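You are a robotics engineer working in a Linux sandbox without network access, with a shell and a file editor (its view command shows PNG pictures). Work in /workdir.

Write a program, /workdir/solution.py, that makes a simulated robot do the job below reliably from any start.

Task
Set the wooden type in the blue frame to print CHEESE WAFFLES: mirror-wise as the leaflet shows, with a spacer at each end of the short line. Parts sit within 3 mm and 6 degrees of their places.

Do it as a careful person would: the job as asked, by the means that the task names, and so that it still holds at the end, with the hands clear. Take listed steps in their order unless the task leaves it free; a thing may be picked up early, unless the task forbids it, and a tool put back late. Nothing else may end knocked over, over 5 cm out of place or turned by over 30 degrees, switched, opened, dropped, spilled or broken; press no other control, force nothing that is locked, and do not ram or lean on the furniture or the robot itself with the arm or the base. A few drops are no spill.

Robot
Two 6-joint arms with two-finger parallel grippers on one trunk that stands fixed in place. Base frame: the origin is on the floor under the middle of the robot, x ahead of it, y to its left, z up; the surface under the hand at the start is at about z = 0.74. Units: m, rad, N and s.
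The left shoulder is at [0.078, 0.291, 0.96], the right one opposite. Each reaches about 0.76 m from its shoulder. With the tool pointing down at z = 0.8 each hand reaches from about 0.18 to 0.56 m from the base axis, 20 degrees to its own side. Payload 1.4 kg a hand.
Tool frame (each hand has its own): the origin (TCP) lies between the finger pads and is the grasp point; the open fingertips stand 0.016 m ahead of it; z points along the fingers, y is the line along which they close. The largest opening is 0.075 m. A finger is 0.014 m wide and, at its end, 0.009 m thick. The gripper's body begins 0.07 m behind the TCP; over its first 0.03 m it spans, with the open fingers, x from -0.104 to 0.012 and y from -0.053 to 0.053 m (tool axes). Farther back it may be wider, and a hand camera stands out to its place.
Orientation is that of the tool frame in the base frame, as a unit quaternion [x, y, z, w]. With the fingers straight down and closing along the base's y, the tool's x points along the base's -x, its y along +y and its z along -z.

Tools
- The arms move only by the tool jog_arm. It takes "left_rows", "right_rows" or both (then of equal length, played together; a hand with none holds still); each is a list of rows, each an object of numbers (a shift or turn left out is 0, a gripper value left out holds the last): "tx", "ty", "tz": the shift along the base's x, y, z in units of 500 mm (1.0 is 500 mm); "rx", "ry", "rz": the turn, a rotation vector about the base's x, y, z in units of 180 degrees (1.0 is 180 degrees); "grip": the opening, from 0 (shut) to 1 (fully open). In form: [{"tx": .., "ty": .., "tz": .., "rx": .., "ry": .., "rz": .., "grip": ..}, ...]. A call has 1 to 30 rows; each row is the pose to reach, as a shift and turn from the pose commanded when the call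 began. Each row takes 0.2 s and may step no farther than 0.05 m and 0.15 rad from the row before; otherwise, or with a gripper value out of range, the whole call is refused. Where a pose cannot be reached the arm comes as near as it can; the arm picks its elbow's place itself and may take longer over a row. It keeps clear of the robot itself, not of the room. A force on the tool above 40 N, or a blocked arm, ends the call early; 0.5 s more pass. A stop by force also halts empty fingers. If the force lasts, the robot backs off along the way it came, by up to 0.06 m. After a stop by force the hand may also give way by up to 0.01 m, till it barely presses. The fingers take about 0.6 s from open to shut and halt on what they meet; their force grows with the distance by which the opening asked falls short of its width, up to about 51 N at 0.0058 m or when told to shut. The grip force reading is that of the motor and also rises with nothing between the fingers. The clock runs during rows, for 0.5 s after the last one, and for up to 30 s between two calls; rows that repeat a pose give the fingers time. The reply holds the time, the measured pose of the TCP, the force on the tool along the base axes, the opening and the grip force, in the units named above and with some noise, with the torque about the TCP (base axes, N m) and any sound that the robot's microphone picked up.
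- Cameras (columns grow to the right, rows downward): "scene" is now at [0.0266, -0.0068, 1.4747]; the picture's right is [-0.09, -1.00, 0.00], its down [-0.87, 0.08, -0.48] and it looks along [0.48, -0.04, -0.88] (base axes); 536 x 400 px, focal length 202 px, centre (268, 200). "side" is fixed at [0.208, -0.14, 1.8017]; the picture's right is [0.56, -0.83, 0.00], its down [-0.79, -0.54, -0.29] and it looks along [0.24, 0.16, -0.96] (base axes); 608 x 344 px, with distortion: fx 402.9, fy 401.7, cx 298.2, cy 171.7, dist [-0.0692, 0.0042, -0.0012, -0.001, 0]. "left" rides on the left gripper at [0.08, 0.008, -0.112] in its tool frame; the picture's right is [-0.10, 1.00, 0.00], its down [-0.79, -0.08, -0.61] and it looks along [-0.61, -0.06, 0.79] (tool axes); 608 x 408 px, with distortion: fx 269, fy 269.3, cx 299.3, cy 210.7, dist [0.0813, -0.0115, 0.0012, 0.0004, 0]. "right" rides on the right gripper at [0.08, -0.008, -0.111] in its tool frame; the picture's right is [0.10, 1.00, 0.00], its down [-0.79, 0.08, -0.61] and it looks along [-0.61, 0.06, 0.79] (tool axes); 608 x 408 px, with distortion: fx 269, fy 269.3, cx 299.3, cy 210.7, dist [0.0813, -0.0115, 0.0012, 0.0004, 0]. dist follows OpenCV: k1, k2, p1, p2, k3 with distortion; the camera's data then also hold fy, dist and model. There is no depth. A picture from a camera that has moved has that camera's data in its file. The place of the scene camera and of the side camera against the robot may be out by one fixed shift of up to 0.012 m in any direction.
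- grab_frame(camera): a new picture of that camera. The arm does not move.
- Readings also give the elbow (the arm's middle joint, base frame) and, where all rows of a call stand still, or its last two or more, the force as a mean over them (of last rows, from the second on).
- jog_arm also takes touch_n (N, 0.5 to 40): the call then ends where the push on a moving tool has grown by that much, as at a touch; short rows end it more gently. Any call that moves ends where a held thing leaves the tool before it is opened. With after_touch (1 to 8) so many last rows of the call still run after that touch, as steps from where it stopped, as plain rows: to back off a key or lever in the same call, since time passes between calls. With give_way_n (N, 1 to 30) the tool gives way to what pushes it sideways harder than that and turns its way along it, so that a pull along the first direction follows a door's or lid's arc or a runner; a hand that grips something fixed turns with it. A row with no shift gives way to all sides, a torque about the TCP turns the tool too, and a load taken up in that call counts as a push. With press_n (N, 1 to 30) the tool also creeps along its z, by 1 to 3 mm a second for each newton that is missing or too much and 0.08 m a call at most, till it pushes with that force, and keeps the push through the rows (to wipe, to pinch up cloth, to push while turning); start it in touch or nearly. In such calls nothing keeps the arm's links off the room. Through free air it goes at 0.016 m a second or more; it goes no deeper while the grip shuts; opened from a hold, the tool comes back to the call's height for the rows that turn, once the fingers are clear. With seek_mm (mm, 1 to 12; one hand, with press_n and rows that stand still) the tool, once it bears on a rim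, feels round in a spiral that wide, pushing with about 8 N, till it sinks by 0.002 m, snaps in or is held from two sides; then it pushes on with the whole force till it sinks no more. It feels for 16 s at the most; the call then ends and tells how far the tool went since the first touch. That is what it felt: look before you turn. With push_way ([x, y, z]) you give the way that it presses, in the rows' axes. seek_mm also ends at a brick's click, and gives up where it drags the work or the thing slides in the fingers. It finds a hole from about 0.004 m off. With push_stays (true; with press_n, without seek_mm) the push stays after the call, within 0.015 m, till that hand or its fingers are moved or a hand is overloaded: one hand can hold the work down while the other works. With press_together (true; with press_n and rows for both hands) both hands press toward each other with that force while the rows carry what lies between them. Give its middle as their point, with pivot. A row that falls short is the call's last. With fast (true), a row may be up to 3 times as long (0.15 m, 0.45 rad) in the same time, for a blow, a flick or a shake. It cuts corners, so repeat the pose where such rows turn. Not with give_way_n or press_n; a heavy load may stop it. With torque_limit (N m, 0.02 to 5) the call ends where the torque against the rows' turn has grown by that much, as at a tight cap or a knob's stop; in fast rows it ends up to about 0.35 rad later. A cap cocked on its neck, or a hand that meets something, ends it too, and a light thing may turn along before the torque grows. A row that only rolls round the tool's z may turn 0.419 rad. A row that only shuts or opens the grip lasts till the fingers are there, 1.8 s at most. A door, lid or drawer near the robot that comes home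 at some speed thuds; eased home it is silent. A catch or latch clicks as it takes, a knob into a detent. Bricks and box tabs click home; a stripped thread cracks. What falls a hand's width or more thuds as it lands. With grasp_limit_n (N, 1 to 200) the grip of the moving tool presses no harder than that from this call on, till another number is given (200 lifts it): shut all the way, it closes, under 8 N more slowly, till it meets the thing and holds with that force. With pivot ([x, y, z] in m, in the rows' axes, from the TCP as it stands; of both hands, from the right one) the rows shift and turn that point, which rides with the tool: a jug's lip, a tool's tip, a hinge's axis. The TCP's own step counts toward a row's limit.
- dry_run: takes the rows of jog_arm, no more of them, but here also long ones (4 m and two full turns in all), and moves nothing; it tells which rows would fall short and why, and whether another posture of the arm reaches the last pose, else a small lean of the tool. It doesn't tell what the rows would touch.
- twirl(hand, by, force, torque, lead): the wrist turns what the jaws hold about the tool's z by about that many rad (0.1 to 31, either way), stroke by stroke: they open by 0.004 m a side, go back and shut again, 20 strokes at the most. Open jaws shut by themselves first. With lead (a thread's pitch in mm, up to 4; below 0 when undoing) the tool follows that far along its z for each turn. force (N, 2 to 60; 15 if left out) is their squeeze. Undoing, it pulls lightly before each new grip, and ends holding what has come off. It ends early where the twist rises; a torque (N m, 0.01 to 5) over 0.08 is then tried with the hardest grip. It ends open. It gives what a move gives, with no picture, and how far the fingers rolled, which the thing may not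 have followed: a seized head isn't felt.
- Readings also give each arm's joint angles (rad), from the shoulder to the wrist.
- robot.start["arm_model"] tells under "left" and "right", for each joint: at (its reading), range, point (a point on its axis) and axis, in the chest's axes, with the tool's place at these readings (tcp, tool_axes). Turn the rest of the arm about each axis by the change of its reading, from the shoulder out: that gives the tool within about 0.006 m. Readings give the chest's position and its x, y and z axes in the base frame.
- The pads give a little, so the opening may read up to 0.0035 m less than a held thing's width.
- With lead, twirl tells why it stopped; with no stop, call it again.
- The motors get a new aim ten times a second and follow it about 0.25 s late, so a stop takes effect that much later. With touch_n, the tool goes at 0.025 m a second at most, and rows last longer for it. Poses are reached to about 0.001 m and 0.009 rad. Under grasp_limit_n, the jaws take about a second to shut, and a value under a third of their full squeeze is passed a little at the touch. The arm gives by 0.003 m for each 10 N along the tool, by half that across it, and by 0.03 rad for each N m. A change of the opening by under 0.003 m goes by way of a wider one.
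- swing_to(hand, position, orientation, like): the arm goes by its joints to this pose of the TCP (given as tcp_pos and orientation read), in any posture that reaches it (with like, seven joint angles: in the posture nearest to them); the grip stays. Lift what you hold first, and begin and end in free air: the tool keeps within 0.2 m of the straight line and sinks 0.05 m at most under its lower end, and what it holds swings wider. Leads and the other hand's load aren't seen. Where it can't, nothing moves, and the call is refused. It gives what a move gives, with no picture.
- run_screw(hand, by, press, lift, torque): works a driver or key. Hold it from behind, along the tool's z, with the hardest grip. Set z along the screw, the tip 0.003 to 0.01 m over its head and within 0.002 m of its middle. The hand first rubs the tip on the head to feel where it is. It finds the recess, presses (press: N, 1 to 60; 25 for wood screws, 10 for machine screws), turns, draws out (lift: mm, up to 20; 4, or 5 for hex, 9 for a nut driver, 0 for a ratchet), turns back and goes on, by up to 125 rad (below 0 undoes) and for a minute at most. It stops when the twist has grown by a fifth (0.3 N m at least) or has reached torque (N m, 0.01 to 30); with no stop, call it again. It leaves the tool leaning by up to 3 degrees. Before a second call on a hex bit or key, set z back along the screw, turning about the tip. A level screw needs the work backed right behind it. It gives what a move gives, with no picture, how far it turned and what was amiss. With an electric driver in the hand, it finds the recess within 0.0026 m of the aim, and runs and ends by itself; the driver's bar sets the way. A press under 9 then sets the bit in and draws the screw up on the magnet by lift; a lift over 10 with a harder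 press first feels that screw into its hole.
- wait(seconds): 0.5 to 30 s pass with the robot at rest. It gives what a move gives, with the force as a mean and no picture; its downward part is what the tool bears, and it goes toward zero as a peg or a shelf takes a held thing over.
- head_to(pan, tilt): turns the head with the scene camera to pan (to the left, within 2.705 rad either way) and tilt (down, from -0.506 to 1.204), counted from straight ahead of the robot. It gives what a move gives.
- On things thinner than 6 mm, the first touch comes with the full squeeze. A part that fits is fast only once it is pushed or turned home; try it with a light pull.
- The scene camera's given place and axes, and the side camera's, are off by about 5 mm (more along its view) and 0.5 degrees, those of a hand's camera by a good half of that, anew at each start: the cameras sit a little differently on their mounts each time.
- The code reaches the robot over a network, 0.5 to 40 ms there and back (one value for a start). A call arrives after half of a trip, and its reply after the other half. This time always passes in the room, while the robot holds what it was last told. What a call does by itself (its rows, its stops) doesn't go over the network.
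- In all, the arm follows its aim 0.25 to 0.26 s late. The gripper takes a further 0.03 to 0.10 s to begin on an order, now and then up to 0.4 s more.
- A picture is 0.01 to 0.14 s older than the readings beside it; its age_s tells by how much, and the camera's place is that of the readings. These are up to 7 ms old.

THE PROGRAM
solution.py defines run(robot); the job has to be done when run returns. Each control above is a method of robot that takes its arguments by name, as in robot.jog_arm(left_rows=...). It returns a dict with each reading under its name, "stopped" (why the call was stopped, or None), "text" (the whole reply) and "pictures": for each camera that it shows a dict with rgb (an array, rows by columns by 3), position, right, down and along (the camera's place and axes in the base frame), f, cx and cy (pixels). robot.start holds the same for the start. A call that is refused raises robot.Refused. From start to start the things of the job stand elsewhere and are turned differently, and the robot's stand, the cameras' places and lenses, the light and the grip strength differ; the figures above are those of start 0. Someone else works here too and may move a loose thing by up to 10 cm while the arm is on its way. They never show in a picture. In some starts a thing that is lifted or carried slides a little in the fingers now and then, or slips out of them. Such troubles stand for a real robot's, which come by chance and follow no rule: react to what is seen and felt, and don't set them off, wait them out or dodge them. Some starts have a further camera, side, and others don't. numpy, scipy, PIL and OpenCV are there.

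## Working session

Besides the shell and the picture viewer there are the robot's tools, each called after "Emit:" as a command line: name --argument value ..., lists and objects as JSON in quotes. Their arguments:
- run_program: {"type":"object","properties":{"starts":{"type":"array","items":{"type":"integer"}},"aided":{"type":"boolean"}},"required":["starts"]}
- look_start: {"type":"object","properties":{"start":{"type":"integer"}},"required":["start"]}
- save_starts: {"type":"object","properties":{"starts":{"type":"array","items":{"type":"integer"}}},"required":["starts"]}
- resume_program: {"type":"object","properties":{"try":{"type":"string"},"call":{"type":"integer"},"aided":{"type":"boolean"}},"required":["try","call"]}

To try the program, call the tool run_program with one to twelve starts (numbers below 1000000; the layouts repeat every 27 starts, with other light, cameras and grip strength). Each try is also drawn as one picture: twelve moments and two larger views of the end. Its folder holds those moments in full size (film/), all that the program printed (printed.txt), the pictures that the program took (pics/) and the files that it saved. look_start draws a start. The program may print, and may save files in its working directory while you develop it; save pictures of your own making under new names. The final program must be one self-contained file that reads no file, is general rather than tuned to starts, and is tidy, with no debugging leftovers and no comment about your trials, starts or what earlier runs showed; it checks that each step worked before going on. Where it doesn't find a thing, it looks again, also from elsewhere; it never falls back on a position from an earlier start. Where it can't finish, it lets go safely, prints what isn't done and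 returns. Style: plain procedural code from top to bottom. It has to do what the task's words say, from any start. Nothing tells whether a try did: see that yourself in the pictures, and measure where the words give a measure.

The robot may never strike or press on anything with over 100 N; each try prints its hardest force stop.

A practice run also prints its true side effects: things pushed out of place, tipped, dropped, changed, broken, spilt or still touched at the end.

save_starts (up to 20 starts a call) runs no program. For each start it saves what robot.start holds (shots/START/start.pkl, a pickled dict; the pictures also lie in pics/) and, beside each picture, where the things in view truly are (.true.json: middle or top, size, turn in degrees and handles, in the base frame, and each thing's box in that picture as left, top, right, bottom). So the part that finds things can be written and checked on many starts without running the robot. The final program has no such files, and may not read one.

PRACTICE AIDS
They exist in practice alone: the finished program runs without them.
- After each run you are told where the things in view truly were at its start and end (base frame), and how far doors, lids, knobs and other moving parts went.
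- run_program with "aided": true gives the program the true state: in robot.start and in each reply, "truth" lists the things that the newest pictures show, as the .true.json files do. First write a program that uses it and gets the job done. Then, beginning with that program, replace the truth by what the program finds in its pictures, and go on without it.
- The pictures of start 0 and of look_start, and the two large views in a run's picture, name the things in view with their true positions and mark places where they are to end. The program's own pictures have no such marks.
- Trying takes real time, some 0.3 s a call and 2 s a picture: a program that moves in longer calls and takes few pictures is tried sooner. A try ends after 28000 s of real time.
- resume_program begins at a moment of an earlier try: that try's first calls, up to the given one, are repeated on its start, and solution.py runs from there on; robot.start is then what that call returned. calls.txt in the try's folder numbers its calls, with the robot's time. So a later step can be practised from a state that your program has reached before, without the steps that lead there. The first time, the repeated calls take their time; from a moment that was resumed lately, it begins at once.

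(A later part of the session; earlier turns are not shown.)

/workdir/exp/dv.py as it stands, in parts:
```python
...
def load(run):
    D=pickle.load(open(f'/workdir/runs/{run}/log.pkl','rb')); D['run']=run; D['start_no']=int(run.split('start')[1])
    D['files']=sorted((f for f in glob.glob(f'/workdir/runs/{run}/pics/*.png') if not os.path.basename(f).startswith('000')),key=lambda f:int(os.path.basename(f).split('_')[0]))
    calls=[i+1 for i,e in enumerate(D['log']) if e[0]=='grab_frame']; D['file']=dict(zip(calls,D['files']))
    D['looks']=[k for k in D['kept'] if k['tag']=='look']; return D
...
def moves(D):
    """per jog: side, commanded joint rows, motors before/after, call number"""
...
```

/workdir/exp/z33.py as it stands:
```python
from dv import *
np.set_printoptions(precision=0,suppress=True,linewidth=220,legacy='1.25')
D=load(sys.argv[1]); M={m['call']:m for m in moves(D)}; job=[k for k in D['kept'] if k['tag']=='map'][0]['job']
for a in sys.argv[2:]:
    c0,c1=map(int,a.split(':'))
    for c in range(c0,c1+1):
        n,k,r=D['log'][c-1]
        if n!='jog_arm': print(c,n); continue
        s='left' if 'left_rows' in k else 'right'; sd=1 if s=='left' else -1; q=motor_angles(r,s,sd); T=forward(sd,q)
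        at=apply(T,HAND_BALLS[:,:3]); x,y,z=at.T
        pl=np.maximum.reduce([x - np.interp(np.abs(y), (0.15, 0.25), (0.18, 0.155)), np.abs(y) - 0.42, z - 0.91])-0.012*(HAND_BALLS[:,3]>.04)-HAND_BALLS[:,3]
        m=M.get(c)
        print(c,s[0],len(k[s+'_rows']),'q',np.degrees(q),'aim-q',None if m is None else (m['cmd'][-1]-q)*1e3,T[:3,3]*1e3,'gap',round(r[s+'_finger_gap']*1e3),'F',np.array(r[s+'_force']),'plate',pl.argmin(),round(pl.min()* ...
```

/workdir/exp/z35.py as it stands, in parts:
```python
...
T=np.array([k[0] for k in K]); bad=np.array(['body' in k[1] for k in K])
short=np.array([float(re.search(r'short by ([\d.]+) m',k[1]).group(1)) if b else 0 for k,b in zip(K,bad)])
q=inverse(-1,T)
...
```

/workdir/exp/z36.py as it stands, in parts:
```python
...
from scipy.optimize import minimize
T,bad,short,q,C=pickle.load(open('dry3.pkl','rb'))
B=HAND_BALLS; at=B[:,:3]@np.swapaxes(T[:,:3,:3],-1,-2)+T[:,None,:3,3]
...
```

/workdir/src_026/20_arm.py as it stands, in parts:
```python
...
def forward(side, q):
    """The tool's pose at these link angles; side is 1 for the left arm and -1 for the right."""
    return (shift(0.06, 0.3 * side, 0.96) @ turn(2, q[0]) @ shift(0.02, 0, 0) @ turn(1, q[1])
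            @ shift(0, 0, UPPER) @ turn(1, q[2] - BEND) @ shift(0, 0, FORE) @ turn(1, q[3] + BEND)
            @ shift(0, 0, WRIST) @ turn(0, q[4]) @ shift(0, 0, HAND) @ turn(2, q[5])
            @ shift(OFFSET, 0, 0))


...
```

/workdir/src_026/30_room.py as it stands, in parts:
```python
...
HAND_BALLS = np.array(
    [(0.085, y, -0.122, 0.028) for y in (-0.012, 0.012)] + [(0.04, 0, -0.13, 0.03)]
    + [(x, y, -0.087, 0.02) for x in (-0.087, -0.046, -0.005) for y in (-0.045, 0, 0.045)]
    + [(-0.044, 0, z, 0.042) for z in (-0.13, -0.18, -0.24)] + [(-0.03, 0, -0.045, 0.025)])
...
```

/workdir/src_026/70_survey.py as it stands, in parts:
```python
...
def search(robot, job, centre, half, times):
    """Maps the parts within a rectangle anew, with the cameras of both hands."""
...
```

```bash
cd /workdir/exp; cat z22.py z14.py z21.py z30.py
```

```text
from dv import *
import re
R=[]
for d in sorted(sum((glob.glob(f'../runs/{r}_start*') for r in sys.argv[1:]),[])):
    run=os.path.basename(d)
    try: D=load(run)
    except Exception as e: print(run,e); continue
    N=open(d+'/notes.txt').read().splitlines(); last=None; prev=None
    for k in D['kept']:
        if k['tag']=='fit' and k['stage']=='held': last=k
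        if k['tag']=='in' and last is not None:
            T=inv(last['guess'])@tool_pose(last['arm'])   # tool in part axes
            toward=T[0,0]<0   # tool -x points to +x (neighbour)
            pitch=np.degrees(np.arcsin(T[2,0]))
            pad=apply(T,PAD); pad=pad[pad[:,2]<.023]
            ed=[list(map(float,l.split('edge')[1].split())) for l in N if 'edge' in l and last['call']<int(l[1:].split()[0])<=k['call']]
            first=prev is None or prev[0]!=k['place']['name'] or prev[1]
            prev=(k['place']['name'],k['entered'])
            R.append(dict(run=run,call=k['call'],kind=k['kind'],index=k['place']['index'],last=k['place']['last'],toward=toward,pitch=pitch,ok=k['entered'],first=first,over=(pad[:,0].max()-SHAPES[k['kind']]['size'][0]/2)*1e3 if len(pad) else -9,low=apply(T,PAD)[:,2].min()*1e3,ed=ed,wall=k['wall'],arm=last['arm']['name'],fit=None if last['fit'] is None else untwist(inv(last['guess'])@last['fit']['pose'])*1e3))
pickle.dump(R,open('ins.pkl','wb'))
F=[r for r in R if r['first'] and r['index']>0]
for tw in (0,1):
    for p in (-24,-16,-8,0,9,17):
        S=[r for r in F if r['toward']==tw and abs(r['pitch']-p)<4]
        if S: print('toward' if tw else 'away',p,len(S),'fail',sum(not r['ok'] for r in S),'over',np.round(np.percentile([r['over'] for r in S],(10,50,90)),1))
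for r in R:
    if not r['ok'] and r['first']: print(r['run'],r['call'],r['kind'],r['index'],'last' if r['last'] else '','toward' if r['toward'] else 'away',round(r['pitch']),'over',round(r['over'],1),'low',round(r['low'],1),r['ed'][:-1])
from dv import *
D=load(sys.argv[1])
for a in sys.argv[2:]:
    c0,c1=map(int,a.split(':'))
    for c in range(c0,c1+1):
        n,k,r=D['log'][c-1]
        if n=='grab_frame':
            print(c,n,[(t['name'],np.round(t['centre'],4),t['yaw'],t['tilt']) for t in r.get('truth',[]) if 'spacer' in t['name']]); continue
        s='left' if 'left_rows' in k or k.get('hand')=='left' else 'right'
        print(c,n,s,len(k.get(s+'_rows',[])),k.get(s+'_rows',[{}])[-1].get('grip'),r['stopped'],r[s+'_finger_gap'],r[s+'_grasp_force'],r[s+'_tcp_pos'],r[s+'_force'])
from dv import *
D=load(sys.argv[1]); T=[]
for c in map(int,sys.argv[2:]):
    im=rawpic(D,c)['rgb'].copy(); cv2.putText(im,str(c),(4,14),0,.5,(255,255,0)); T.append(im)
sheet(T,2)
import re,glob,sys,numpy as np
np.set_printoptions(precision=1,suppress=True,linewidth=200)
R=[]
for d in sorted(sum([glob.glob(f'../runs/{r}_*') for r in sys.argv[1:]],[])):
    cur=None
    for l in open(d+'/notes.txt'):
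        m=re.match(r'\[(\d+) (\d+)s\] +(.*)',l)
        if not m: continue
        c,t=int(m[1]),m[3]; v=lambda s:np.array(re.findall(r'\[([^\]]*)\]',s)[0].split(),float)
        if t.startswith('PLAN'): w=t.split(); cur=dict(run=d[8:],kind=w[1],arm=w[2],direct=w[3]=='True',pitch=v(t)[0],ev=[])
        elif cur is None: continue
        elif t.startswith('settle') and 'after' not in cur: cur['before']=v(t)
        elif t.startswith('gripped'): cur.update(after=v(t),gap=float(t.split()[1]),call=c); R.append(cur)
        elif t.startswith('held') and '[' in t and 'held' not in cur: cur['held']=v(t)
        elif re.match('BADGRIP|NOT IN|DROPPED',t): cur['ev'].append(t.strip())
R=[r for r in R if 'before' in r]
if __name__=='__main__':
  for nm,S in (('spacer',[r for r in R if r['kind']=='_']),('block',[r for r in R if r['kind']!='_'])):
    b=np.array([r['before'][2] for r in S]); a=np.array([r['after'][2] for r in S])
    P=(0,1,5,25,50,75,95,99,100)
    print(nm,len(S),'before',np.percentile(b,P),'after',np.percentile(a,P),'drift',np.percentile(a-b,P))
    H=[r for r in S if 'held' in r]; h=np.array([r['held'][2] for r in H]); dz=np.array([r['after'][2]-r['before'][2] for r in H])
    print('  held z',np.percentile(h,P),'slope vs drift',np.polyfit(dz,h,1).round(2))
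    for r in sorted(S,key=lambda r:r['after'][2])[:14]: print('  ',r['run'],r['call'],r['kind'],r['arm'],r['direct'],r['pitch'],r['before'][:3],r['after'][:3],r.get('held',np.zeros(0))[:3],r['ev'])
```

```bash
cd /workdir/exp; cat > z39.py <<'E'
import sys; sys.argv=['',*sys.argv[1:]]
from z30 import *
P=(0,1,5,25,50,75,95,99,100)
for nm,S in (('spacer',[r for r in R if r['kind']=='_']),('block',[r for r in R if r['kind']!='_'])):
    H=[r for r in S if 'held' in r]
    d=np.array([r['held'][2]+r['after'][2] for r in H])
    print(nm,len(H),'deeper than planned',np.percentile(d,P), 'held',np.percentile([r['held'][2] for r in H],P))
    for p in (-24,-16,-8,0,9,17):
        e=[r['held'][2]+r['after'][2] for r in H if abs(r['pitch']-p)<3]
        if e: print('   ',p,len(e),np.percentile(e,(0,10,50,90,100)))
E
python3 z39.py 019 020 023 026; python3 z21.py 026_start366 323 331 339 375
```

```text
spacer 98 deeper than planned [-10.4  -8.8  -5.7  -2.2  -0.8   1.1   3.    4.4   5.5] held [-6.3 -6.2 -5.3 -2.  -0.6  1.2  2.7  3.9  4.7]
    -24 17 [-4.2 -2.2 -0.4  3.1  4.4]
    -16 12 [-2.  -0.8  1.1  1.8  1.8]
    -8 11 [-7.7 -2.2  0.   2.9  5.5]
    0 44 [-5.8 -4.7 -1.5  2.3  3.4]
    9 7 [-10.4  -9.4  -2.9   0.6   2.7]
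    17 7 [-2.2 -2.1 -1.7 -0.3  0.5]
block 626 deeper than planned [-12.9  -8.2  -5.7  -3.1  -1.6  -0.2   1.7   3.    4. ] held [-7.8 -7.1 -4.9 -2.6 -1.3 -0.3  1.1  2.1  4.5]
    -24 85 [-5.1 -3.2 -1.6  1.1  3.6]
    -16 80 [-12.9  -4.7  -2.    0.1   1.2]
    -8 78 [-8.  -4.7 -1.9  0.2  2.2]
    0 327 [-9.  -4.7 -1.4  1.2  4. ]
    9 28 [-10.1  -4.   -0.2   2.8   3.7]
    17 28 [-6.2 -4.2 -2.1  1.2  2.2]
```

View /workdir/view/a.png

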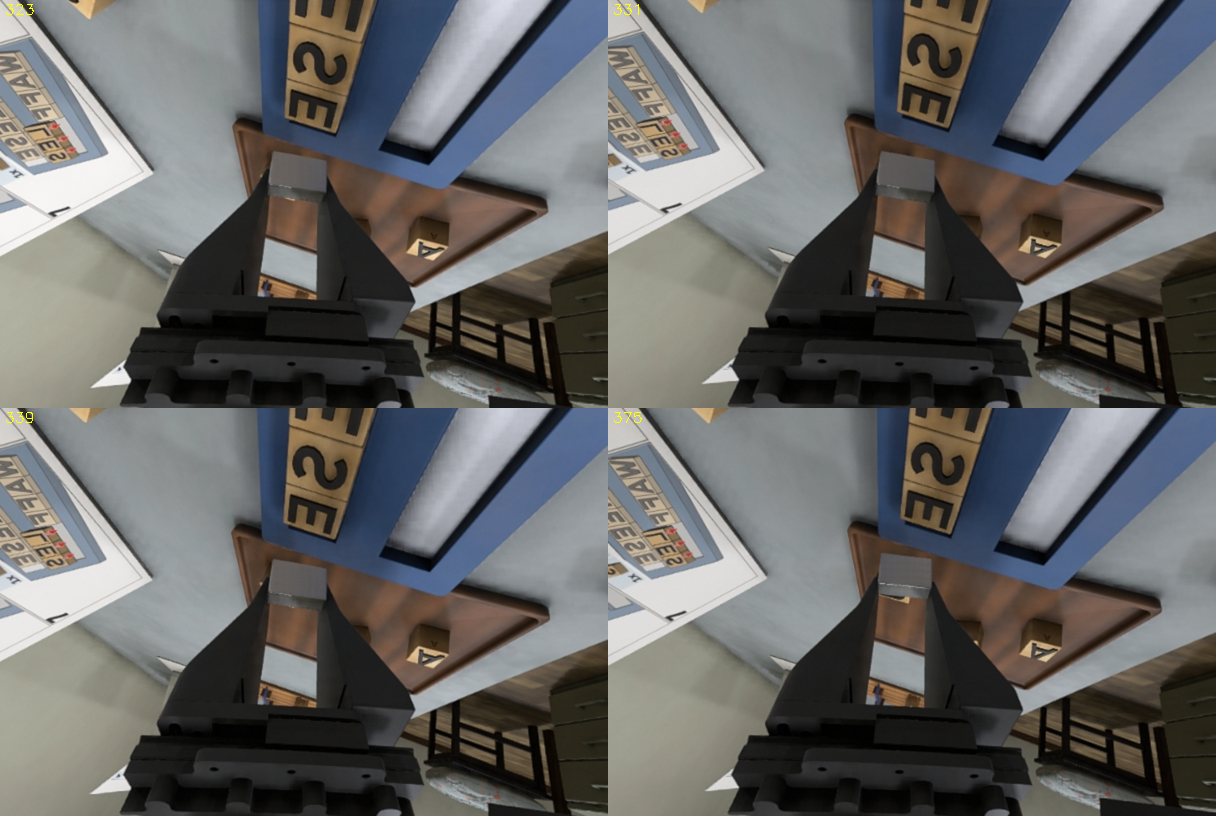

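```bash
cd /workdir; f(){ awk -F'[][ ]' -v a=$2 -v b=$3 '$2>=a && $2<=b' runs/$1/notes.txt | cut -c1-170; echo; }; f 026_start367 296 312; cd exp; python3 z33.py 026_start367 303:321 | cut -c1-200; cd ..; f 026_start396 244 470 | grep -v settle | grep -v 'in place' | grep -v pinpoint
```

```text
[298 552s]   in place E 0.91 -0.4 -0.2
[298 552s] PLAN _ right True 3.1182 [9. 0.] 0.6577 [ 0.2269 -0.3107]
[300 563s]   pinpoint 0.91 [ -0.  -0.  -2. -40.]
[302 566s]   pinpoint 0.91 [-1.  1. -2. 40.]
[303 569s]    settle [ 0.5 -1.5 -1.6 -1.6 -7.3 -9.2]
[304 570s]    settle [  3.6  -1.9  -2.7 -16.5 -15.7   7.8]
[305 571s]    settle [  4.6  -2.7  -2.5 -15.1 -18.5   2.6]
[306 573s]    settle [  4.1  -2.5  -2.5 -14.6 -17.4   2.6]
[307 574s]    settle [  4.1  -2.5  -2.5 -14.6 -17.4   2.6]
[308 575s]    settle [  4.1  -2.5  -2.5 -14.6 -17.4   2.6]
[312 579s]   gripped 26.9 [  5.   -2.9  -2.8 -16.4 -21.5   2.6]

303 r 7 q [-24.  10. 149.  28.  -7.  53.] aim-q [-17.  18.  32. -40.  15. -11.] [ 226. -314.  784.] gap 41 F [1. 3. 3.] plate 9 14 [ 189. -342.  870.] 
304 r 5 q [-25.  14. 150.  23.  -7.  53.] aim-q [ -5.  21.  30. -59.  -6.  -2.] [ 224. -313.  768.] gap 41 F [-1.  0. 10.] plate 9 11 [ 186. -342.  854.] 
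305 r 3 q [-24.  14. 150.  23.  -7.  53.] aim-q [ 10.  24.  29. -67.  23.   0.] [ 223. -312.  768.] gap 41 F [-0. -6. 10.] plate 9 11 [ 186. -341.  854.] 
306 r 3 q [-24.  14. 150.  23.  -7.  53.] aim-q [ 10.  24.  18. -75.  23.   2.] [ 223. -312.  768.] gap 41 F [-4. -3. 11.] plate 9 12 [ 187. -341.  854.] 
307 r 3 q [-24.  14. 150.  23.  -7.  53.] aim-q [ 10.  24.  31. -75.  23.   0.] [ 223. -312.  768.] gap 41 F [ 0. -4. 10.] plate 9 12 [ 187. -341.  854.] 
308 r 3 q [-24.  14. 150.  23.  -7.  53.] aim-q [ 10.  24.  31. -75.  23.   0.] [ 223. -312.  768.] gap 41 F [-2. -3. 12.] plate 9 12 [ 187. -341.  854.] 
309 r 3 q [-24.  14. 150.  23.  -7.  53.] aim-q [ 10.  24.  31. -75.  23.   0.] [ 223. -312.  768.] gap 41 F [-1. -4. 12.] plate 9 12 [ 187. -341.  854.] 
310 r 2 q [-24.  14. 150.  24.  -7.  53.] aim-q [ -2.  -4.  15. -22.   3.  -2.] [ 223. -312.  769.] gap 41 F [ 1. -2. -2.] plate 9 11 [ 186. -341.  855.] 
311 r 1 q [-24.  14. 150.  24.  -7.  53.] aim-q [ -2.  -4.  15. -24.   3.  -2.] [ 223. -311.  769.] gap 27 F [ 1. -2. -0.] plate 9 11 [ 186. -341.  855.] 
312 r 2 q [-24.  14. 150.  24.  -7.  53.] aim-q [ -2.  -4.  15. -24.   3.  -2.] [ 223. -311.  769.] gap 27 F [ 0. -2.  0.] plate 9 11 [ 186. -341.  855.] 
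313 r 6 q [-24.  -0. 145.  42.  -7.  53.] aim-q [ -4. -15.   4.  -2.   3.  -2.] [ 223. -311.  829.] gap 27 F [-2.  0. -4.] plate 9 11 [ 186. -340.  915.] 
314 r 14 q [ 27.  62.  48.  82. -15.  -4.] aim-q [ 10.   9.  25. -13. -18.  -8.] [409. -75. 834.] gap 27 F [-10.  -6.  -0.] plate 1 160 [ 368. -125.  968.] 
315 r 4 q [ 27.  63.  50.  79. -16.  -3.] aim-q [  9.  11.  49. -37. -16.  13.] [410. -73. 820.] gap 27 F [ 2. -1.  1.] plate 1 160 [ 368. -124.  954.] 
316 grab_frame
317 r 16 q [ 27.  60.  62.  69. -15.  -4.] aim-q [-9.  8. 33. 59. 14. -4.] [399. -85. 793.] gap 27 F [2. 3. 0.] plate 1 147 [ 355. -134.  927.] 
318 r 9 q [ 27.  60.  62.  69. -15.  -3.] aim-q [ 11.  24.  47. -23.  22. -10.] [398. -81. 789.] gap 27 F [ 1. -1.  4.] plate 1 147 [ 355. -131.  923.] 
319 r 6 q [ 27.  60.  62.  69. -15.  -3.] aim-q [-23.  23.  20.   6.  55. -23.] [400. -85. 789.] gap 27 F [-7.  1.  3.] plate 1 149 [ 357. -134.  922.] 
320 r 18 q [33. 59. 62. 69. -1.  5.] aim-q [ 6. 36. 27. -7. 56. 11.] [396. -78. 791.] gap 27 F [-4. -2.  5.] plate 1 126 [334. -96. 926.] 
321 r 5 q [33. 59. 62. 68. -1.  5.] aim-q [ 13.  44.  56. -47.  -2.  15.] [396. -76. 791.] gap 27 F [4. 1. 9.] plate 1 126 [334. -95. 925.] 
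[244 447s]    edge -5.2 0.0 -11.3
[245 449s]    edge 2.8 -0.4 -11.1
[246 451s]    edge 1.4 -0.5 -10.9
[250 456s] PLAN _ left True 1.9992 [-24.   0.] 0.6426 [0.4494 0.2091]
[252 464s] not seen _ [0.4494 0.2091 0.745 ]
[258 474s] map U0.92 O0.95 W0.95 F0.94 E0.88
[258 474s] PLAN _ left False 4.5556 [-32. -16.] 2.2187 [ 0.2219 -0.131 ]
[269 494s]   blocked [ 0.5  3.7 -7.6 18.8 -5.6  2.5]
[280 506s]   REOPEN True
[281 507s]   blocked [ 0.6  0.7 -4.5  7.6 -5.   0.6]
[292 521s]   gripped 0.2 [-0.5  2.2 -1.8  9.4 -6.   1.5]
[292 521s] BADGRIP
[298 529s] PLAN _ right False 4.8862 [-39.  14.] 2.0687 [ 0.213  -0.1375]
[300 539s] SHORT row 11 (row 11: the arm would meet the robot's body; short by 0.005 m and 0.017 rad)
[304 542s] PLAN _ left False 6.3428 [-23. -17.] 3.0704 [ 0.213  -0.1375]
[309 555s] PLAN _ right False 5.3474 [-45.  13.] 2.0666 [ 0.2083 -0.1275]
[311 565s] SHORT row 10 (row 10: the arm would meet the robot's body; short by 0.019 m and 0.07 rad)
[315 569s] PLAN _ right False 7.0474 [-45.  13.] 2.0666 [ 0.2083 -0.1275]
[316 573s] SHORT row 1 (row 1: the arm would meet the robot's body; short by 0.004 m and 0.017 rad)
[320 576s] PLAN _ left False 8.5713 [-39. -14.] 2.1002 [ 0.2083 -0.1275]
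[322 586s] SHORT row 14 (row 14: the arm would meet the robot's body; short by 0.007 m and 0.017 rad)
[326 590s] TROUBLE
[328 592s] PROOF [ 0.2  0.   0.   0.   0.  -0.2 -0.2]
[328 592s] PLAN _ right False 9.0474 [-45.  13.] 2.0666 [ 0.2083 -0.1275]
[330 602s] SHORT row 10 (row 10: the arm would meet the robot's body; short by 0.017 m and 0.07 rad)
[334 606s] PLAN _ left False 9.8701 [  0. -18.] 3.6211 [ 0.2083 -0.1275]
[336 616s] SHORT row 15 (row 15: the arm would meet the robot's body; short by 0.007 m and 0.017 rad)
[340 620s] PLAN _ right False 10.4344 [17.  9.] 1.8303 [ 0.2083 -0.1275]
[343 631s] not seen _ [ 0.2083 -0.1275  0.735 ]
[349 640s] map F0.95 _0.94
[349 640s] PLAN _ right False 8.1359 [ 17. -17.] 1.6987 [ 0.2158 -0.1165]
[350 647s] SHORT row 6 (row 6: the arm would meet the robot's body; short by 0.007 m and 0.035 rad)
[354 651s] PLAN _ left False 9.3085 [-39.  -7.] 2.7523 [ 0.2158 -0.1165]
[358 663s] SHORT row 1 (row 1: the arm would meet the robot's body; short by 0.016 m and 0.017 rad)
[362 668s] not seen _ [ 0.2158 -0.1165  0.74  ]
[371 684s] map F0.91 _0.94
[371 684s] PLAN _ left False 9.7732 [-32. -16.] 2.753 [ 0.2171 -0.1166]
[378 703s] SHORT row 2 (row 2: the arm would meet the robot's body; short by 0.004 m and 0.017 rad)
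[382 706s]   blocked [ -0.9  -2.6 -62.2 -13.6  -6.   -3.7]
[382 706s]   gripped 54.7 [ -0.9  -2.6 -62.2 -13.6  -6.   -3.7]
[382 706s] BADGRIP
[383 708s] SHORT row 3 (row 3: the arm would meet the robot's body; short by 0.003 m and 0.017 rad)
[387 711s] PLAN _ right False 10.7359 [ 17. -17.] 3.1496 [ 0.2083 -0.1228]
[389 722s] SHORT row 11 (row 11: the arm would meet the robot's body; short by 0.014 m and 0.07 rad)
[393 726s] TROUBLE
[396 732s] PROOF [0.5 0.  0.  0.2 0.2 0.  0. ]
[396 732s] PLAN _ left False 11.534 [17. 17.] 2.7167 [ 0.2083 -0.1228]
[397 739s] SHORT row 10 (row 10: the arm would meet the robot's body; short by 0.006 m and 0.017 rad)
[401 743s] PLAN _ left False 12.5572 [-39. -14.] 2.1002 [ 0.2083 -0.1228]
[408 766s] SHORT row 4 (row 4: the arm would meet the robot's body; short by 0.006 m and 0.0 rad)
[409 767s] SHORT row 2 (row 2: the arm would meet the robot's body; short by 0.005 m and 0.0 rad)
[412 770s]   blocked [  1.4  -6.6 -26.2 -26.4 -18.6   2. ]
[414 773s] SHORT row 1 (row 1: the arm would meet the robot's body; short by 0.013 m and 0.017 rad)
[418 776s]   blocked [  6.5 -14.1 -50.7 -56.5 -36.7   1.5]
[418 776s]   gripped 37.3 [  6.5 -14.1 -50.7 -56.5 -36.7   1.5]
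[418 776s] BADGRIP
[423 782s] PLAN _ right False 12.189 [ 17. -17.] 3.1496 [ 0.2083 -0.1167]
[426 793s] not seen _ [ 0.2083 -0.1167  0.74  ]
[437 812s] map F0.91 _0.94
[437 812s] PLAN _ right False 11.6711 [ 17. -17.] 1.6987 [ 0.2139 -0.1173]
[439 823s] SHORT row 11 (row 11: the arm would meet the robot's body; short by 0.006 m and 0.017 rad)
[443 827s] PLAN _ left False 12.7827 [-45.   0.] 1.0185 [ 0.2139 -0.1173]
[445 837s] SHORT row 13 (row 13: the arm would meet the robot's body; short by 0.017 m and 0.035 rad)
[449 841s] PLAN _ right False 13.3858 [-39.  14.] 3.6635 [ 0.2139 -0.1173]
[451 851s] STOPPED jog_arm stopped in row 10 (right hand): the arm was blocked (arm near the robot's body); the commanded pose is now the measured one
[451 851s] SHORT row 9 (row 9: the arm would meet the robot's body; short by 0.016 m and 0.07 rad)
[455 855s] PLAN _ left False 13.8223 [-39.  -7.] 2.7523 [ 0.2139 -0.1173]
[459 867s] SHORT row 1 (row 1: the arm would meet the robot's body; short by 0.018 m and 0.017 rad)
[463 871s] not seen _ [ 0.2139 -0.1173  0.74  ]
```

```bash
cd /workdir; f(){ awk -F'[][ ]' -v a=$2 -v b=$3 '$2>=a && $2<=b' runs/$1/notes.txt | grep -v settle | grep -v 'in place' | cut -c1-130; echo; }; f 026_start396 465 705 | grep -E "PLAN _|gripped|put|blocked|SHORT|STOP" | awk '/PLAN _/{p=1} p' | head -20;  f 026_start369 240 292; f 026_start423 262 356; f 026_start353 68 112
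```

```text
[677 1270s] PLAN _ right False 3.8112 [-39.  14.] 1.7606 [ 0.2173 -0.1154]
[687 1288s]   gripped 9.7 [ 1.2  1.6  0.3  4.8 -3.6  2.7]
[691 1296s]   put [  0.4  -0.2   5.1   9.1 -13.    1.2] [ 0.3223 -0.1491  0.745 ]
[694 1300s] PLAN _ left True 0.552 [-16.   0.] 0.552 [ 0.3215 -0.1491]
[705 1320s]   gripped 26.6 [ 0.1  1.6 -1.8  6.1 -1.1  2. ]
[240 442s]    edge -4.5 -1.4 -11.4
[241 445s]    edge 4.4 -2.1 -11.1
[242 446s]    edge 3.5 -2.1 -10.9
[246 451s] PLAN _ left True 1.6145 [-16.   0.] 0.552 [0.4477 0.2097]
[248 460s]   pinpoint 0.42 [ 7. -5. -2. 80.]
[248 460s] not seen _ [0.4477 0.2097 0.745 ]
[254 472s] map U0.93 E0.89 O0.93 W0.95 F0.94
[254 472s] PLAN _ right False 4.8761 [-39.  14.] 2.7436 [ 0.2176 -0.1303]
[256 481s] SHORT row 10 (row 10: the arm would meet the robot's body; short by 0.004 m and 0.017 rad)
[260 485s] PLAN _ left False 5.2317 [-32. -16.] 2.2187 [ 0.2176 -0.1303]
[263 494s]   pinpoint 0.77 [  -4.   -5.   -2. -160.]
[265 497s]   pinpoint 0.77 [  2.   3.  -2. 120.]
[273 508s]   blocked [-0.2  0.5 -6.5  3.7 -4.5 -0.6]
[285 522s]   gripped 28.6 [ 0.  -0.  -3.4  2.4 -5.2 -0.6]
[289 529s]   put [ 0.7 -1.7  1.  -4.2 -2.5 -2.9] [ 0.3054 -0.1504  0.745 ]
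[292 532s] PLAN _ left True 0.552 [-16.   0.] 0.552 [ 0.3047 -0.1486]

[262 473s]    edge 3.8 -2.2 -9.4
[266 478s] PLAN _ left False 4.2419 [-32. -16.] 2.2187 [ 0.2183 -0.1326]
[268 484s]   pinpoint 0.74 [-1. -1. -2. -0.]
[270 486s]   pinpoint 0.82 [ -1.   1.  -2. -40.]
[279 498s]   blocked [ 1.   2.8 -5.9 13.2 -4.7  2.6]
[291 511s]   REOPEN True
[292 512s]   blocked [-0.4  4.3 -6.5 18.5 -1.7  1.7]
[300 522s]   blocked [-2.9  4.5 -4.4 12.5  3.3  0.3]
[309 532s]   REOPEN True
[310 533s]   blocked [ 0.4  1.7 -4.9 11.8  8.6  2.7]
[311 534s]   gripped 42.9 [ -0.8   4.  -13.6  11.8   8.1   2.8]
[311 534s] BADGRIP
[316 539s] PLAN _ right False 5.0541 [-39.  14.] 2.7436 [ 0.2173 -0.1338]
[318 549s] SHORT row 10 (row 10: the arm would meet the robot's body; short by 0.008 m and 0.035 rad)
[322 552s] PLAN _ left False 5.4549 [-32. -16.] 2.2187 [ 0.2173 -0.1338]
[325 562s]   pinpoint 0.74 [ -4.  -2.  -2. -80.]
[327 565s]   pinpoint 0.72 [ 1.  4. -2. 80.]
[334 575s]   blocked [-0.1  1.2 -6.8  5.2 -3.8 -0.9]
[345 588s]   gripped 28.0 [ 0.  -0.4 -3.7 -2.6 -3.5 -1.1]
[349 596s]   put [ 1.6 -1.3  0.9 -4.4 -4.  -0.4] [ 0.3051 -0.1504  0.745 ]
[352 599s] PLAN _ left True 0.552 [-16.   0.] 0.552 [ 0.3034 -0.1489]
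[354 601s]   pinpoint 0.87 [ -1.   5.  -2. 200.]
[356 604s]   pinpoint 0.83 [ 1.  2. -2. 40.]

[70 120s] map H0.89 C0.93 F0.94 F0.92 S0.91 P0.93 E0.88 L0.92 _0.93 O0.95 E0.91 S0.90 A0.93 U0.91 E0.92 W0.93 E0.91 _0.90
[70 120s] PLAN _ left True 0.196 [-16.   0.] 0.196 [0.3349 0.3464]
[72 131s]   pinpoint 0.78 [  0.  -1.  -2. -40.]
[74 133s]   pinpoint 0.6 [  1.  -1.  -2. -40.]
[74 133s] not seen _ [0.3349 0.3464 0.74  ]
[80 143s] map O0.92 E0.90 _0.87
[80 143s] PLAN _ left True 0.4474 [-24.   0.] 0.294 [ 0.2606 -0.1324]
[82 147s]   pinpoint 0.73 [ -6.  -1.  -2. -40.]
[84 154s]   pinpoint 0.78 [ -3.  -3.  -2. -80.]
[86 158s] SHORT row 1 (row 1: the arm would meet the robot's body; short by 0.009 m and 0.017 rad)
[90 163s]   blocked [  2.9  -8.5 -42.7 -51.4 -27.   -1. ]
[90 163s]   gripped 51.1 [  2.9  -8.5 -42.7 -51.4 -27.   -1. ]
[90 163s] BADGRIP
[95 168s] PLAN _ left True 0.546 [-16.   0.] 0.196 [0.3342 0.346 ]
[97 172s]   pinpoint 0.77 [  2.  -3.  -2. -40.]
[99 175s]   pinpoint 0.81 [  0.   0.  -2. -40.]
[104 183s]   gripped 27.0 [ 0.1  0.9 -0.6  0.5 -3.9  0.6]
[108 190s]   held 0.87 [  0.7  -0.4  -0.2 -17.2 -22.  -72.4]
[108 190s]   frame [ 0.4 -1.3  0.2 -9.2  0.7  1.4]
[109 193s]    edge -8.3 -3.7 5.1
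[110 196s]    edge -5.0 -2.0 -6.6
[111 198s]    edge -4.3 -0.8 -6.8
[112 202s]    edge -4.3 3.2 -8.9
```

```bash
cd /workdir/exp; cat > z40.py <<'E'
from dv import *
np.set_printoptions(precision=2,suppress=True,linewidth=220,legacy='1.25')
R=[]
for d in sorted(sum((glob.glob(f'../runs/{r}_*') for r in ('019','020','023','026')),[])):
    D=load(os.path.basename(d))
    for m in moves(D):
        r=D['log'][m['call']-1][2]; txt=' '.join(str(v) for a,v in r.items() if 'out of reach' in a)
        if txt and 'body' not in txt: continue
        P=np.array([forward(m['side'],q) for q in m['cmd'][1:]])
        if P[:,0,3].min()>.34: continue
        if m['side']>0: P=np.diag([1,-1,1,1.])@P@np.diag([1,-1,1,1.])
        row=int(txt.split()[1].rstrip(',')) if txt else 0
        if not txt and np.abs(m['cmd'][-1]-m['q1']).max()>.12: continue
        R.append((D['start_no'],m['call'],P,row,txt))
pickle.dump(R,open('real2.pkl','wb')); print(len(R),sum(r[3]>0 for r in R))
E
python3 z40.py; cat > z41.py <<'E'
from dv import *
import re
R=pickle.load(open('real2.pkl','rb'))
def pm(T):
    at=HAND_BALLS[:,:3]@np.swapaxes(T[:,:3,:3],-1,-2)+T[:,None,:3,3]; x,y,z=np.moveaxis(at,-1,0)
    pl=np.maximum.reduce([x - np.interp(np.abs(y), (0.15, 0.25), (0.18, 0.155)), np.abs(y) - 0.42, z - 0.91])-0.012*(HAND_BALLS[:,3]>.04)-HAND_BALLS[:,3]
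    x,_,z=T[:,:3,3].T
    return np.c_[pl,np.maximum(x-.195,np.abs(z-.87)-.07)]
ok=np.array([pm(r[2]).min() for r in R if not r[3]])
print('ok',[(t,int((ok<t/1e3).sum())) for t in (-20,-15,-12,-9,-6,-3,0,3,6,12)])
for r in R:
    if r[3]:
        g=pm(r[2]); i=r[3]-1
        print(r[0],r[1],'row',r[3],len(g),'at row',g[i].argmin(),round(g[i].min()*1e3),'min',round(g.min()*1e3),(r[2][i,:3,3]*1e3).round(),re.search(r'short by ([\d.]+)',r[4])[1])
E
python3 z41.py
```

```text
8429 60
ok [(-20, 9), (-15, 34), (-12, 69), (-9, 110), (-6, 188), (-3, 290), (0, 433), (3, 646), (6, 885), (12, 1328)]
218 293 row 1 5 at row 5 -14 min -14 [238. 136. 770.] 0.004
218 518 row 12 13 at row 16 -10 min -10 [185.  17. 833.] 0.007
218 524 row 4 7 at row 5 -19 min -20 [217.  33. 750.] 0.006
245 286 row 1 5 at row 5 -13 min -13 [239. 135. 769.] 0.009
245 301 row 1 5 at row 5 -14 min -14 [238. 132. 768.] 0.013
245 440 row 11 13 at row 16 -3 min -8 [192.   9. 849.] 0.006
259 331 row 10 23 at row 9 31 min 22 [ 232. -320.  870.] 0.003
259 341 row 13 15 at row 16 -8 min -12 [187.  84. 847.] 0.009
259 346 row 1 4 at row 16 -6 min -17 [189.  80. 849.] 0.004
259 351 row 1 4 at row 16 -6 min -17 [189.  82. 850.] 0.003
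259 356 row 2 4 at row 16 -13 min -17 [182.  80. 841.] 0.016
259 361 row 4 6 at row 16 -2 min -4 [193.  71. 847.] 0.007
259 370 row 14 16 at row 16 -8 min -12 [187.  84. 846.] 0.01
259 376 row 15 16 at row 9 -2 min -2 [ 209. -102.  812.] 0.003
259 382 row 14 15 at row 16 -16 min -16 [179.  95. 844.] 0.007
259 387 row 4 7 at row 16 -7 min -9 [188.  74. 847.] 0.008
259 538 row 3 5 at row 16 -19 min -24 [ 176. -117.  841.] 0.022
259 594 row 15 17 at row 11 -6 min -10 [197.  81. 820.] 0.023
259 987 row 10 12 at row 16 1 min -2 [ 168. -332.  941.] 0.013
259 1087 row 13 16 at row 9 2 min -3 [211. -68. 830.] 0.007
259 1148 row 3 5 at row 16 -13 min -20 [182.  68. 837.] 0.015
259 1154 row 12 14 at row 11 2 min 0 [204. -88. 824.] 0.02
259 1160 row 12 14 at row 16 -15 min -20 [180.  70. 836.] 0.018
259 1168 row 11 14 at row 11 9 min 1 [210. -94. 826.] 0.003
259 1174 row 12 14 at row 16 -15 min -20 [180.  71. 836.] 0.02
259 1191 row 11 13 at row 16 8 min 4 [107. -38. 948.] 0.011
259 1199 row 10 13 at row 9 8 min 1 [208. -87. 839.] 0.009
259 1205 row 14 17 at row 11 3 min -9 [208.  76. 839.] 0.007
261 280 row 11 13 at row 16 -21 min -24 [ 174. -151.  850.] 0.01
261 291 row 10 12 at row 16 -28 min -32 [ 167. -136.  849.] 0.012
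261 296 row 1 4 at row 16 -23 min -32 [ 172. -139.  852.] 0.009
261 301 row 1 4 at row 16 -21 min -32 [ 174. -138.  852.] 0.012
261 306 row 1 4 at row 16 -18 min -32 [ 177. -136.  852.] 0.009
272 449 row 11 13 at row 16 0 min -6 [195.  16. 849.] 0.005
272 556 row 5 6 at row 5 -9 min -9 [ 224. -203.  782.] 0.005
353 86 row 1 5 at row 5 -15 min -17 [239. 135. 769.] 0.009
353 460 row 12 13 at row 16 -9 min -9 [186.  16. 841.] 0.011
353 570 row 5 6 at row 5 -9 min -9 [ 224. -203.  780.] 0.004
356 433 row 2 6 at row 11 -11 min -13 [ 209. -264.  807.] 0.01
356 451 row 2 3 at row 3 -8 min -8 [ 206. -253.  764.] 0.007
369 256 row 10 12 at row 16 -2 min -5 [ 193. -150.  841.] 0.004
396 300 row 11 13 at row 16 -2 min -6 [ 193. -156.  836.] 0.005
396 311 row 10 12 at row 16 -11 min -16 [ 184. -144.  835.] 0.019
396 316 row 1 4 at row 16 -3 min -16 [ 192. -150.  844.] 0.004
396 322 row 14 16 at row 16 1 min -4 [196. 101. 837.] 0.007
396 330 row 10 12 at row 16 -11 min -16 [ 184. -144.  835.] 0.017
396 336 row 15 17 at row 11 -2 min -6 [209. 116. 816.] 0.007
396 350 row 6 7 at row 16 3 min 3 [ 198. -112.  818.] 0.007
396 358 row 1 4 at row 16 1 min -16 [196.  77. 852.] 0.016
396 378 row 2 3 at row 5 -11 min -11 [208. 116. 784.] 0.004
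396 383 row 3 3 at row 8 7 min 7 [206. 111. 830.] 0.003
396 389 row 11 14 at row 9 0 min -8 [ 204. -116.  835.] 0.014
396 397 row 10 12 at row 16 11 min 7 [206. 116. 816.] 0.006
396 408 row 4 6 at row 5 -7 min -8 [206.  93. 763.] 0.006
396 409 row 2 5 at row 5 -8 min -8 [205.  93. 783.] 0.005
396 414 row 1 4 at row 5 -6 min -8 [206.  91. 776.] 0.013
396 439 row 11 13 at row 16 4 min 1 [ 199. -105.  820.] 0.006
396 445 row 13 15 at row 16 7 min 1 [202.  83. 834.] 0.017
396 459 row 1 4 at row 16 0 min -17 [195.  76. 848.] 0.018
423 318 row 10 12 at row 16 -2 min -6 [ 193. -154.  841.] 0.008
```

```bash
cd /workdir/exp; cat > z42.py <<'E'
from dv import *
from scipy.optimize import minimize
T,bad,short,q,C=pickle.load(open('dry3.pkl','rb'))
R=pickle.load(open('real2.pkl','rb'))
rb=np.array([r[2][r[3]-1] for r in R if r[3] and r[2][r[3]-1][2,3]<.86]); ro=np.concatenate([r[2][-1:] for r in R if not r[3]]+[r[2][max(r[3]-2,0):r[3]-1] for r in R if r[3]])
ro=ro[(ro[:,0,3]<.27)&(ro[:,2,3]<.88)]
w=np.r_[np.ones(len(T)),np.ones(len(rb))*4,np.ones(len(ro))]; real=np.arange(len(w))>=len(T)
T=np.concatenate([T,rb,ro]); bad=np.r_[bad,np.ones(len(rb),bool),np.zeros(len(ro),bool)]
print(len(rb),len(ro))
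def balls(p):
    return np.array([(p[0],y,p[1],p[2]) for y in (-p[3],p[3])]+[(x,y,p[4],p[5]) for x in (p[6],(p[6]+p[7])/2,p[7]) for y in (-p[8],0,p[8])]
       +[(-.044,0,z,p[9]) for z in (-.13,-.18,-.24)]+[(p[10],y,p[11],p[12]) for y in (-p[13],p[13])]+[(p[14],y,p[15],p[16]) for y in (-p[17],p[17])])
p0=np.array([.085,-.122,.028,.012, -.087,.02,-.087,-.005,.045, .05, 0,.005,.012,.025, -.045,-.025,.015,.03, .175,.42,.91,.82])
def marg(p,T):
    B=balls(p); at=B[:,:3]@np.swapaxes(T[:,:3,:3],-1,-2)+T[:,None,:3,3]; x,y,z=np.moveaxis(at,-1,0)
    d=np.stack([x-p[18],np.abs(y)-p[19],z-p[20],p[21]-z],-1)
    return (np.linalg.norm(np.maximum(d,0),axis=-1)+np.minimum(d.max(-1),0)-B[:,3])
def loss(u):
    p=p0+u*.01; m=marg(p,T).min(1)/.002
    return (w*np.logaddexp(0,np.where(bad,m,-m))).sum()+1.0*(u**2).sum()
r=minimize(loss,np.zeros(len(p0)),method='Powell',options=dict(maxfev=2500)); p=p0+r.x*.01
print(r.fun,(p*1e3).round()); m=marg(p,T).min(1)
for S,nm in ((~real,'dry'),(real,'real')): print(nm,[(t,int((bad&S&(m>t/1e3)).sum()),int((~bad&S&(m<t/1e3)).sum())) for t in (-9,-6,-3,0,3,6,9)])
print(np.bincount(marg(p,T[bad]).argmin(1)))
pickle.dump((T,bad,real,w,p),open('fit4.pkl','wb'))
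E
timeout 550 python3 z42.py
```

```text
57 1386
1046.0244452173242 [  76. -128.   -3.   11.  -53.   -9.  -92.    9.   41.   35.  -12.  -11.   10.   21.  -42.  -29.    2.   25.  178.  430.  886.  794.]
dry [(-9, 296, 2), (-6, 222, 7), (-3, 143, 22), (0, 74, 66), (3, 22, 173), (6, 12, 334), (9, 8, 523)]
real [(-9, 40, 20), (-6, 36, 34), (-3, 31, 47), (0, 21, 66), (3, 16, 99), (6, 11, 147), (9, 8, 181)]
[123  51  17   0 131   5   0   2  13   0  29  94   0   0  13  66   2  73]
```

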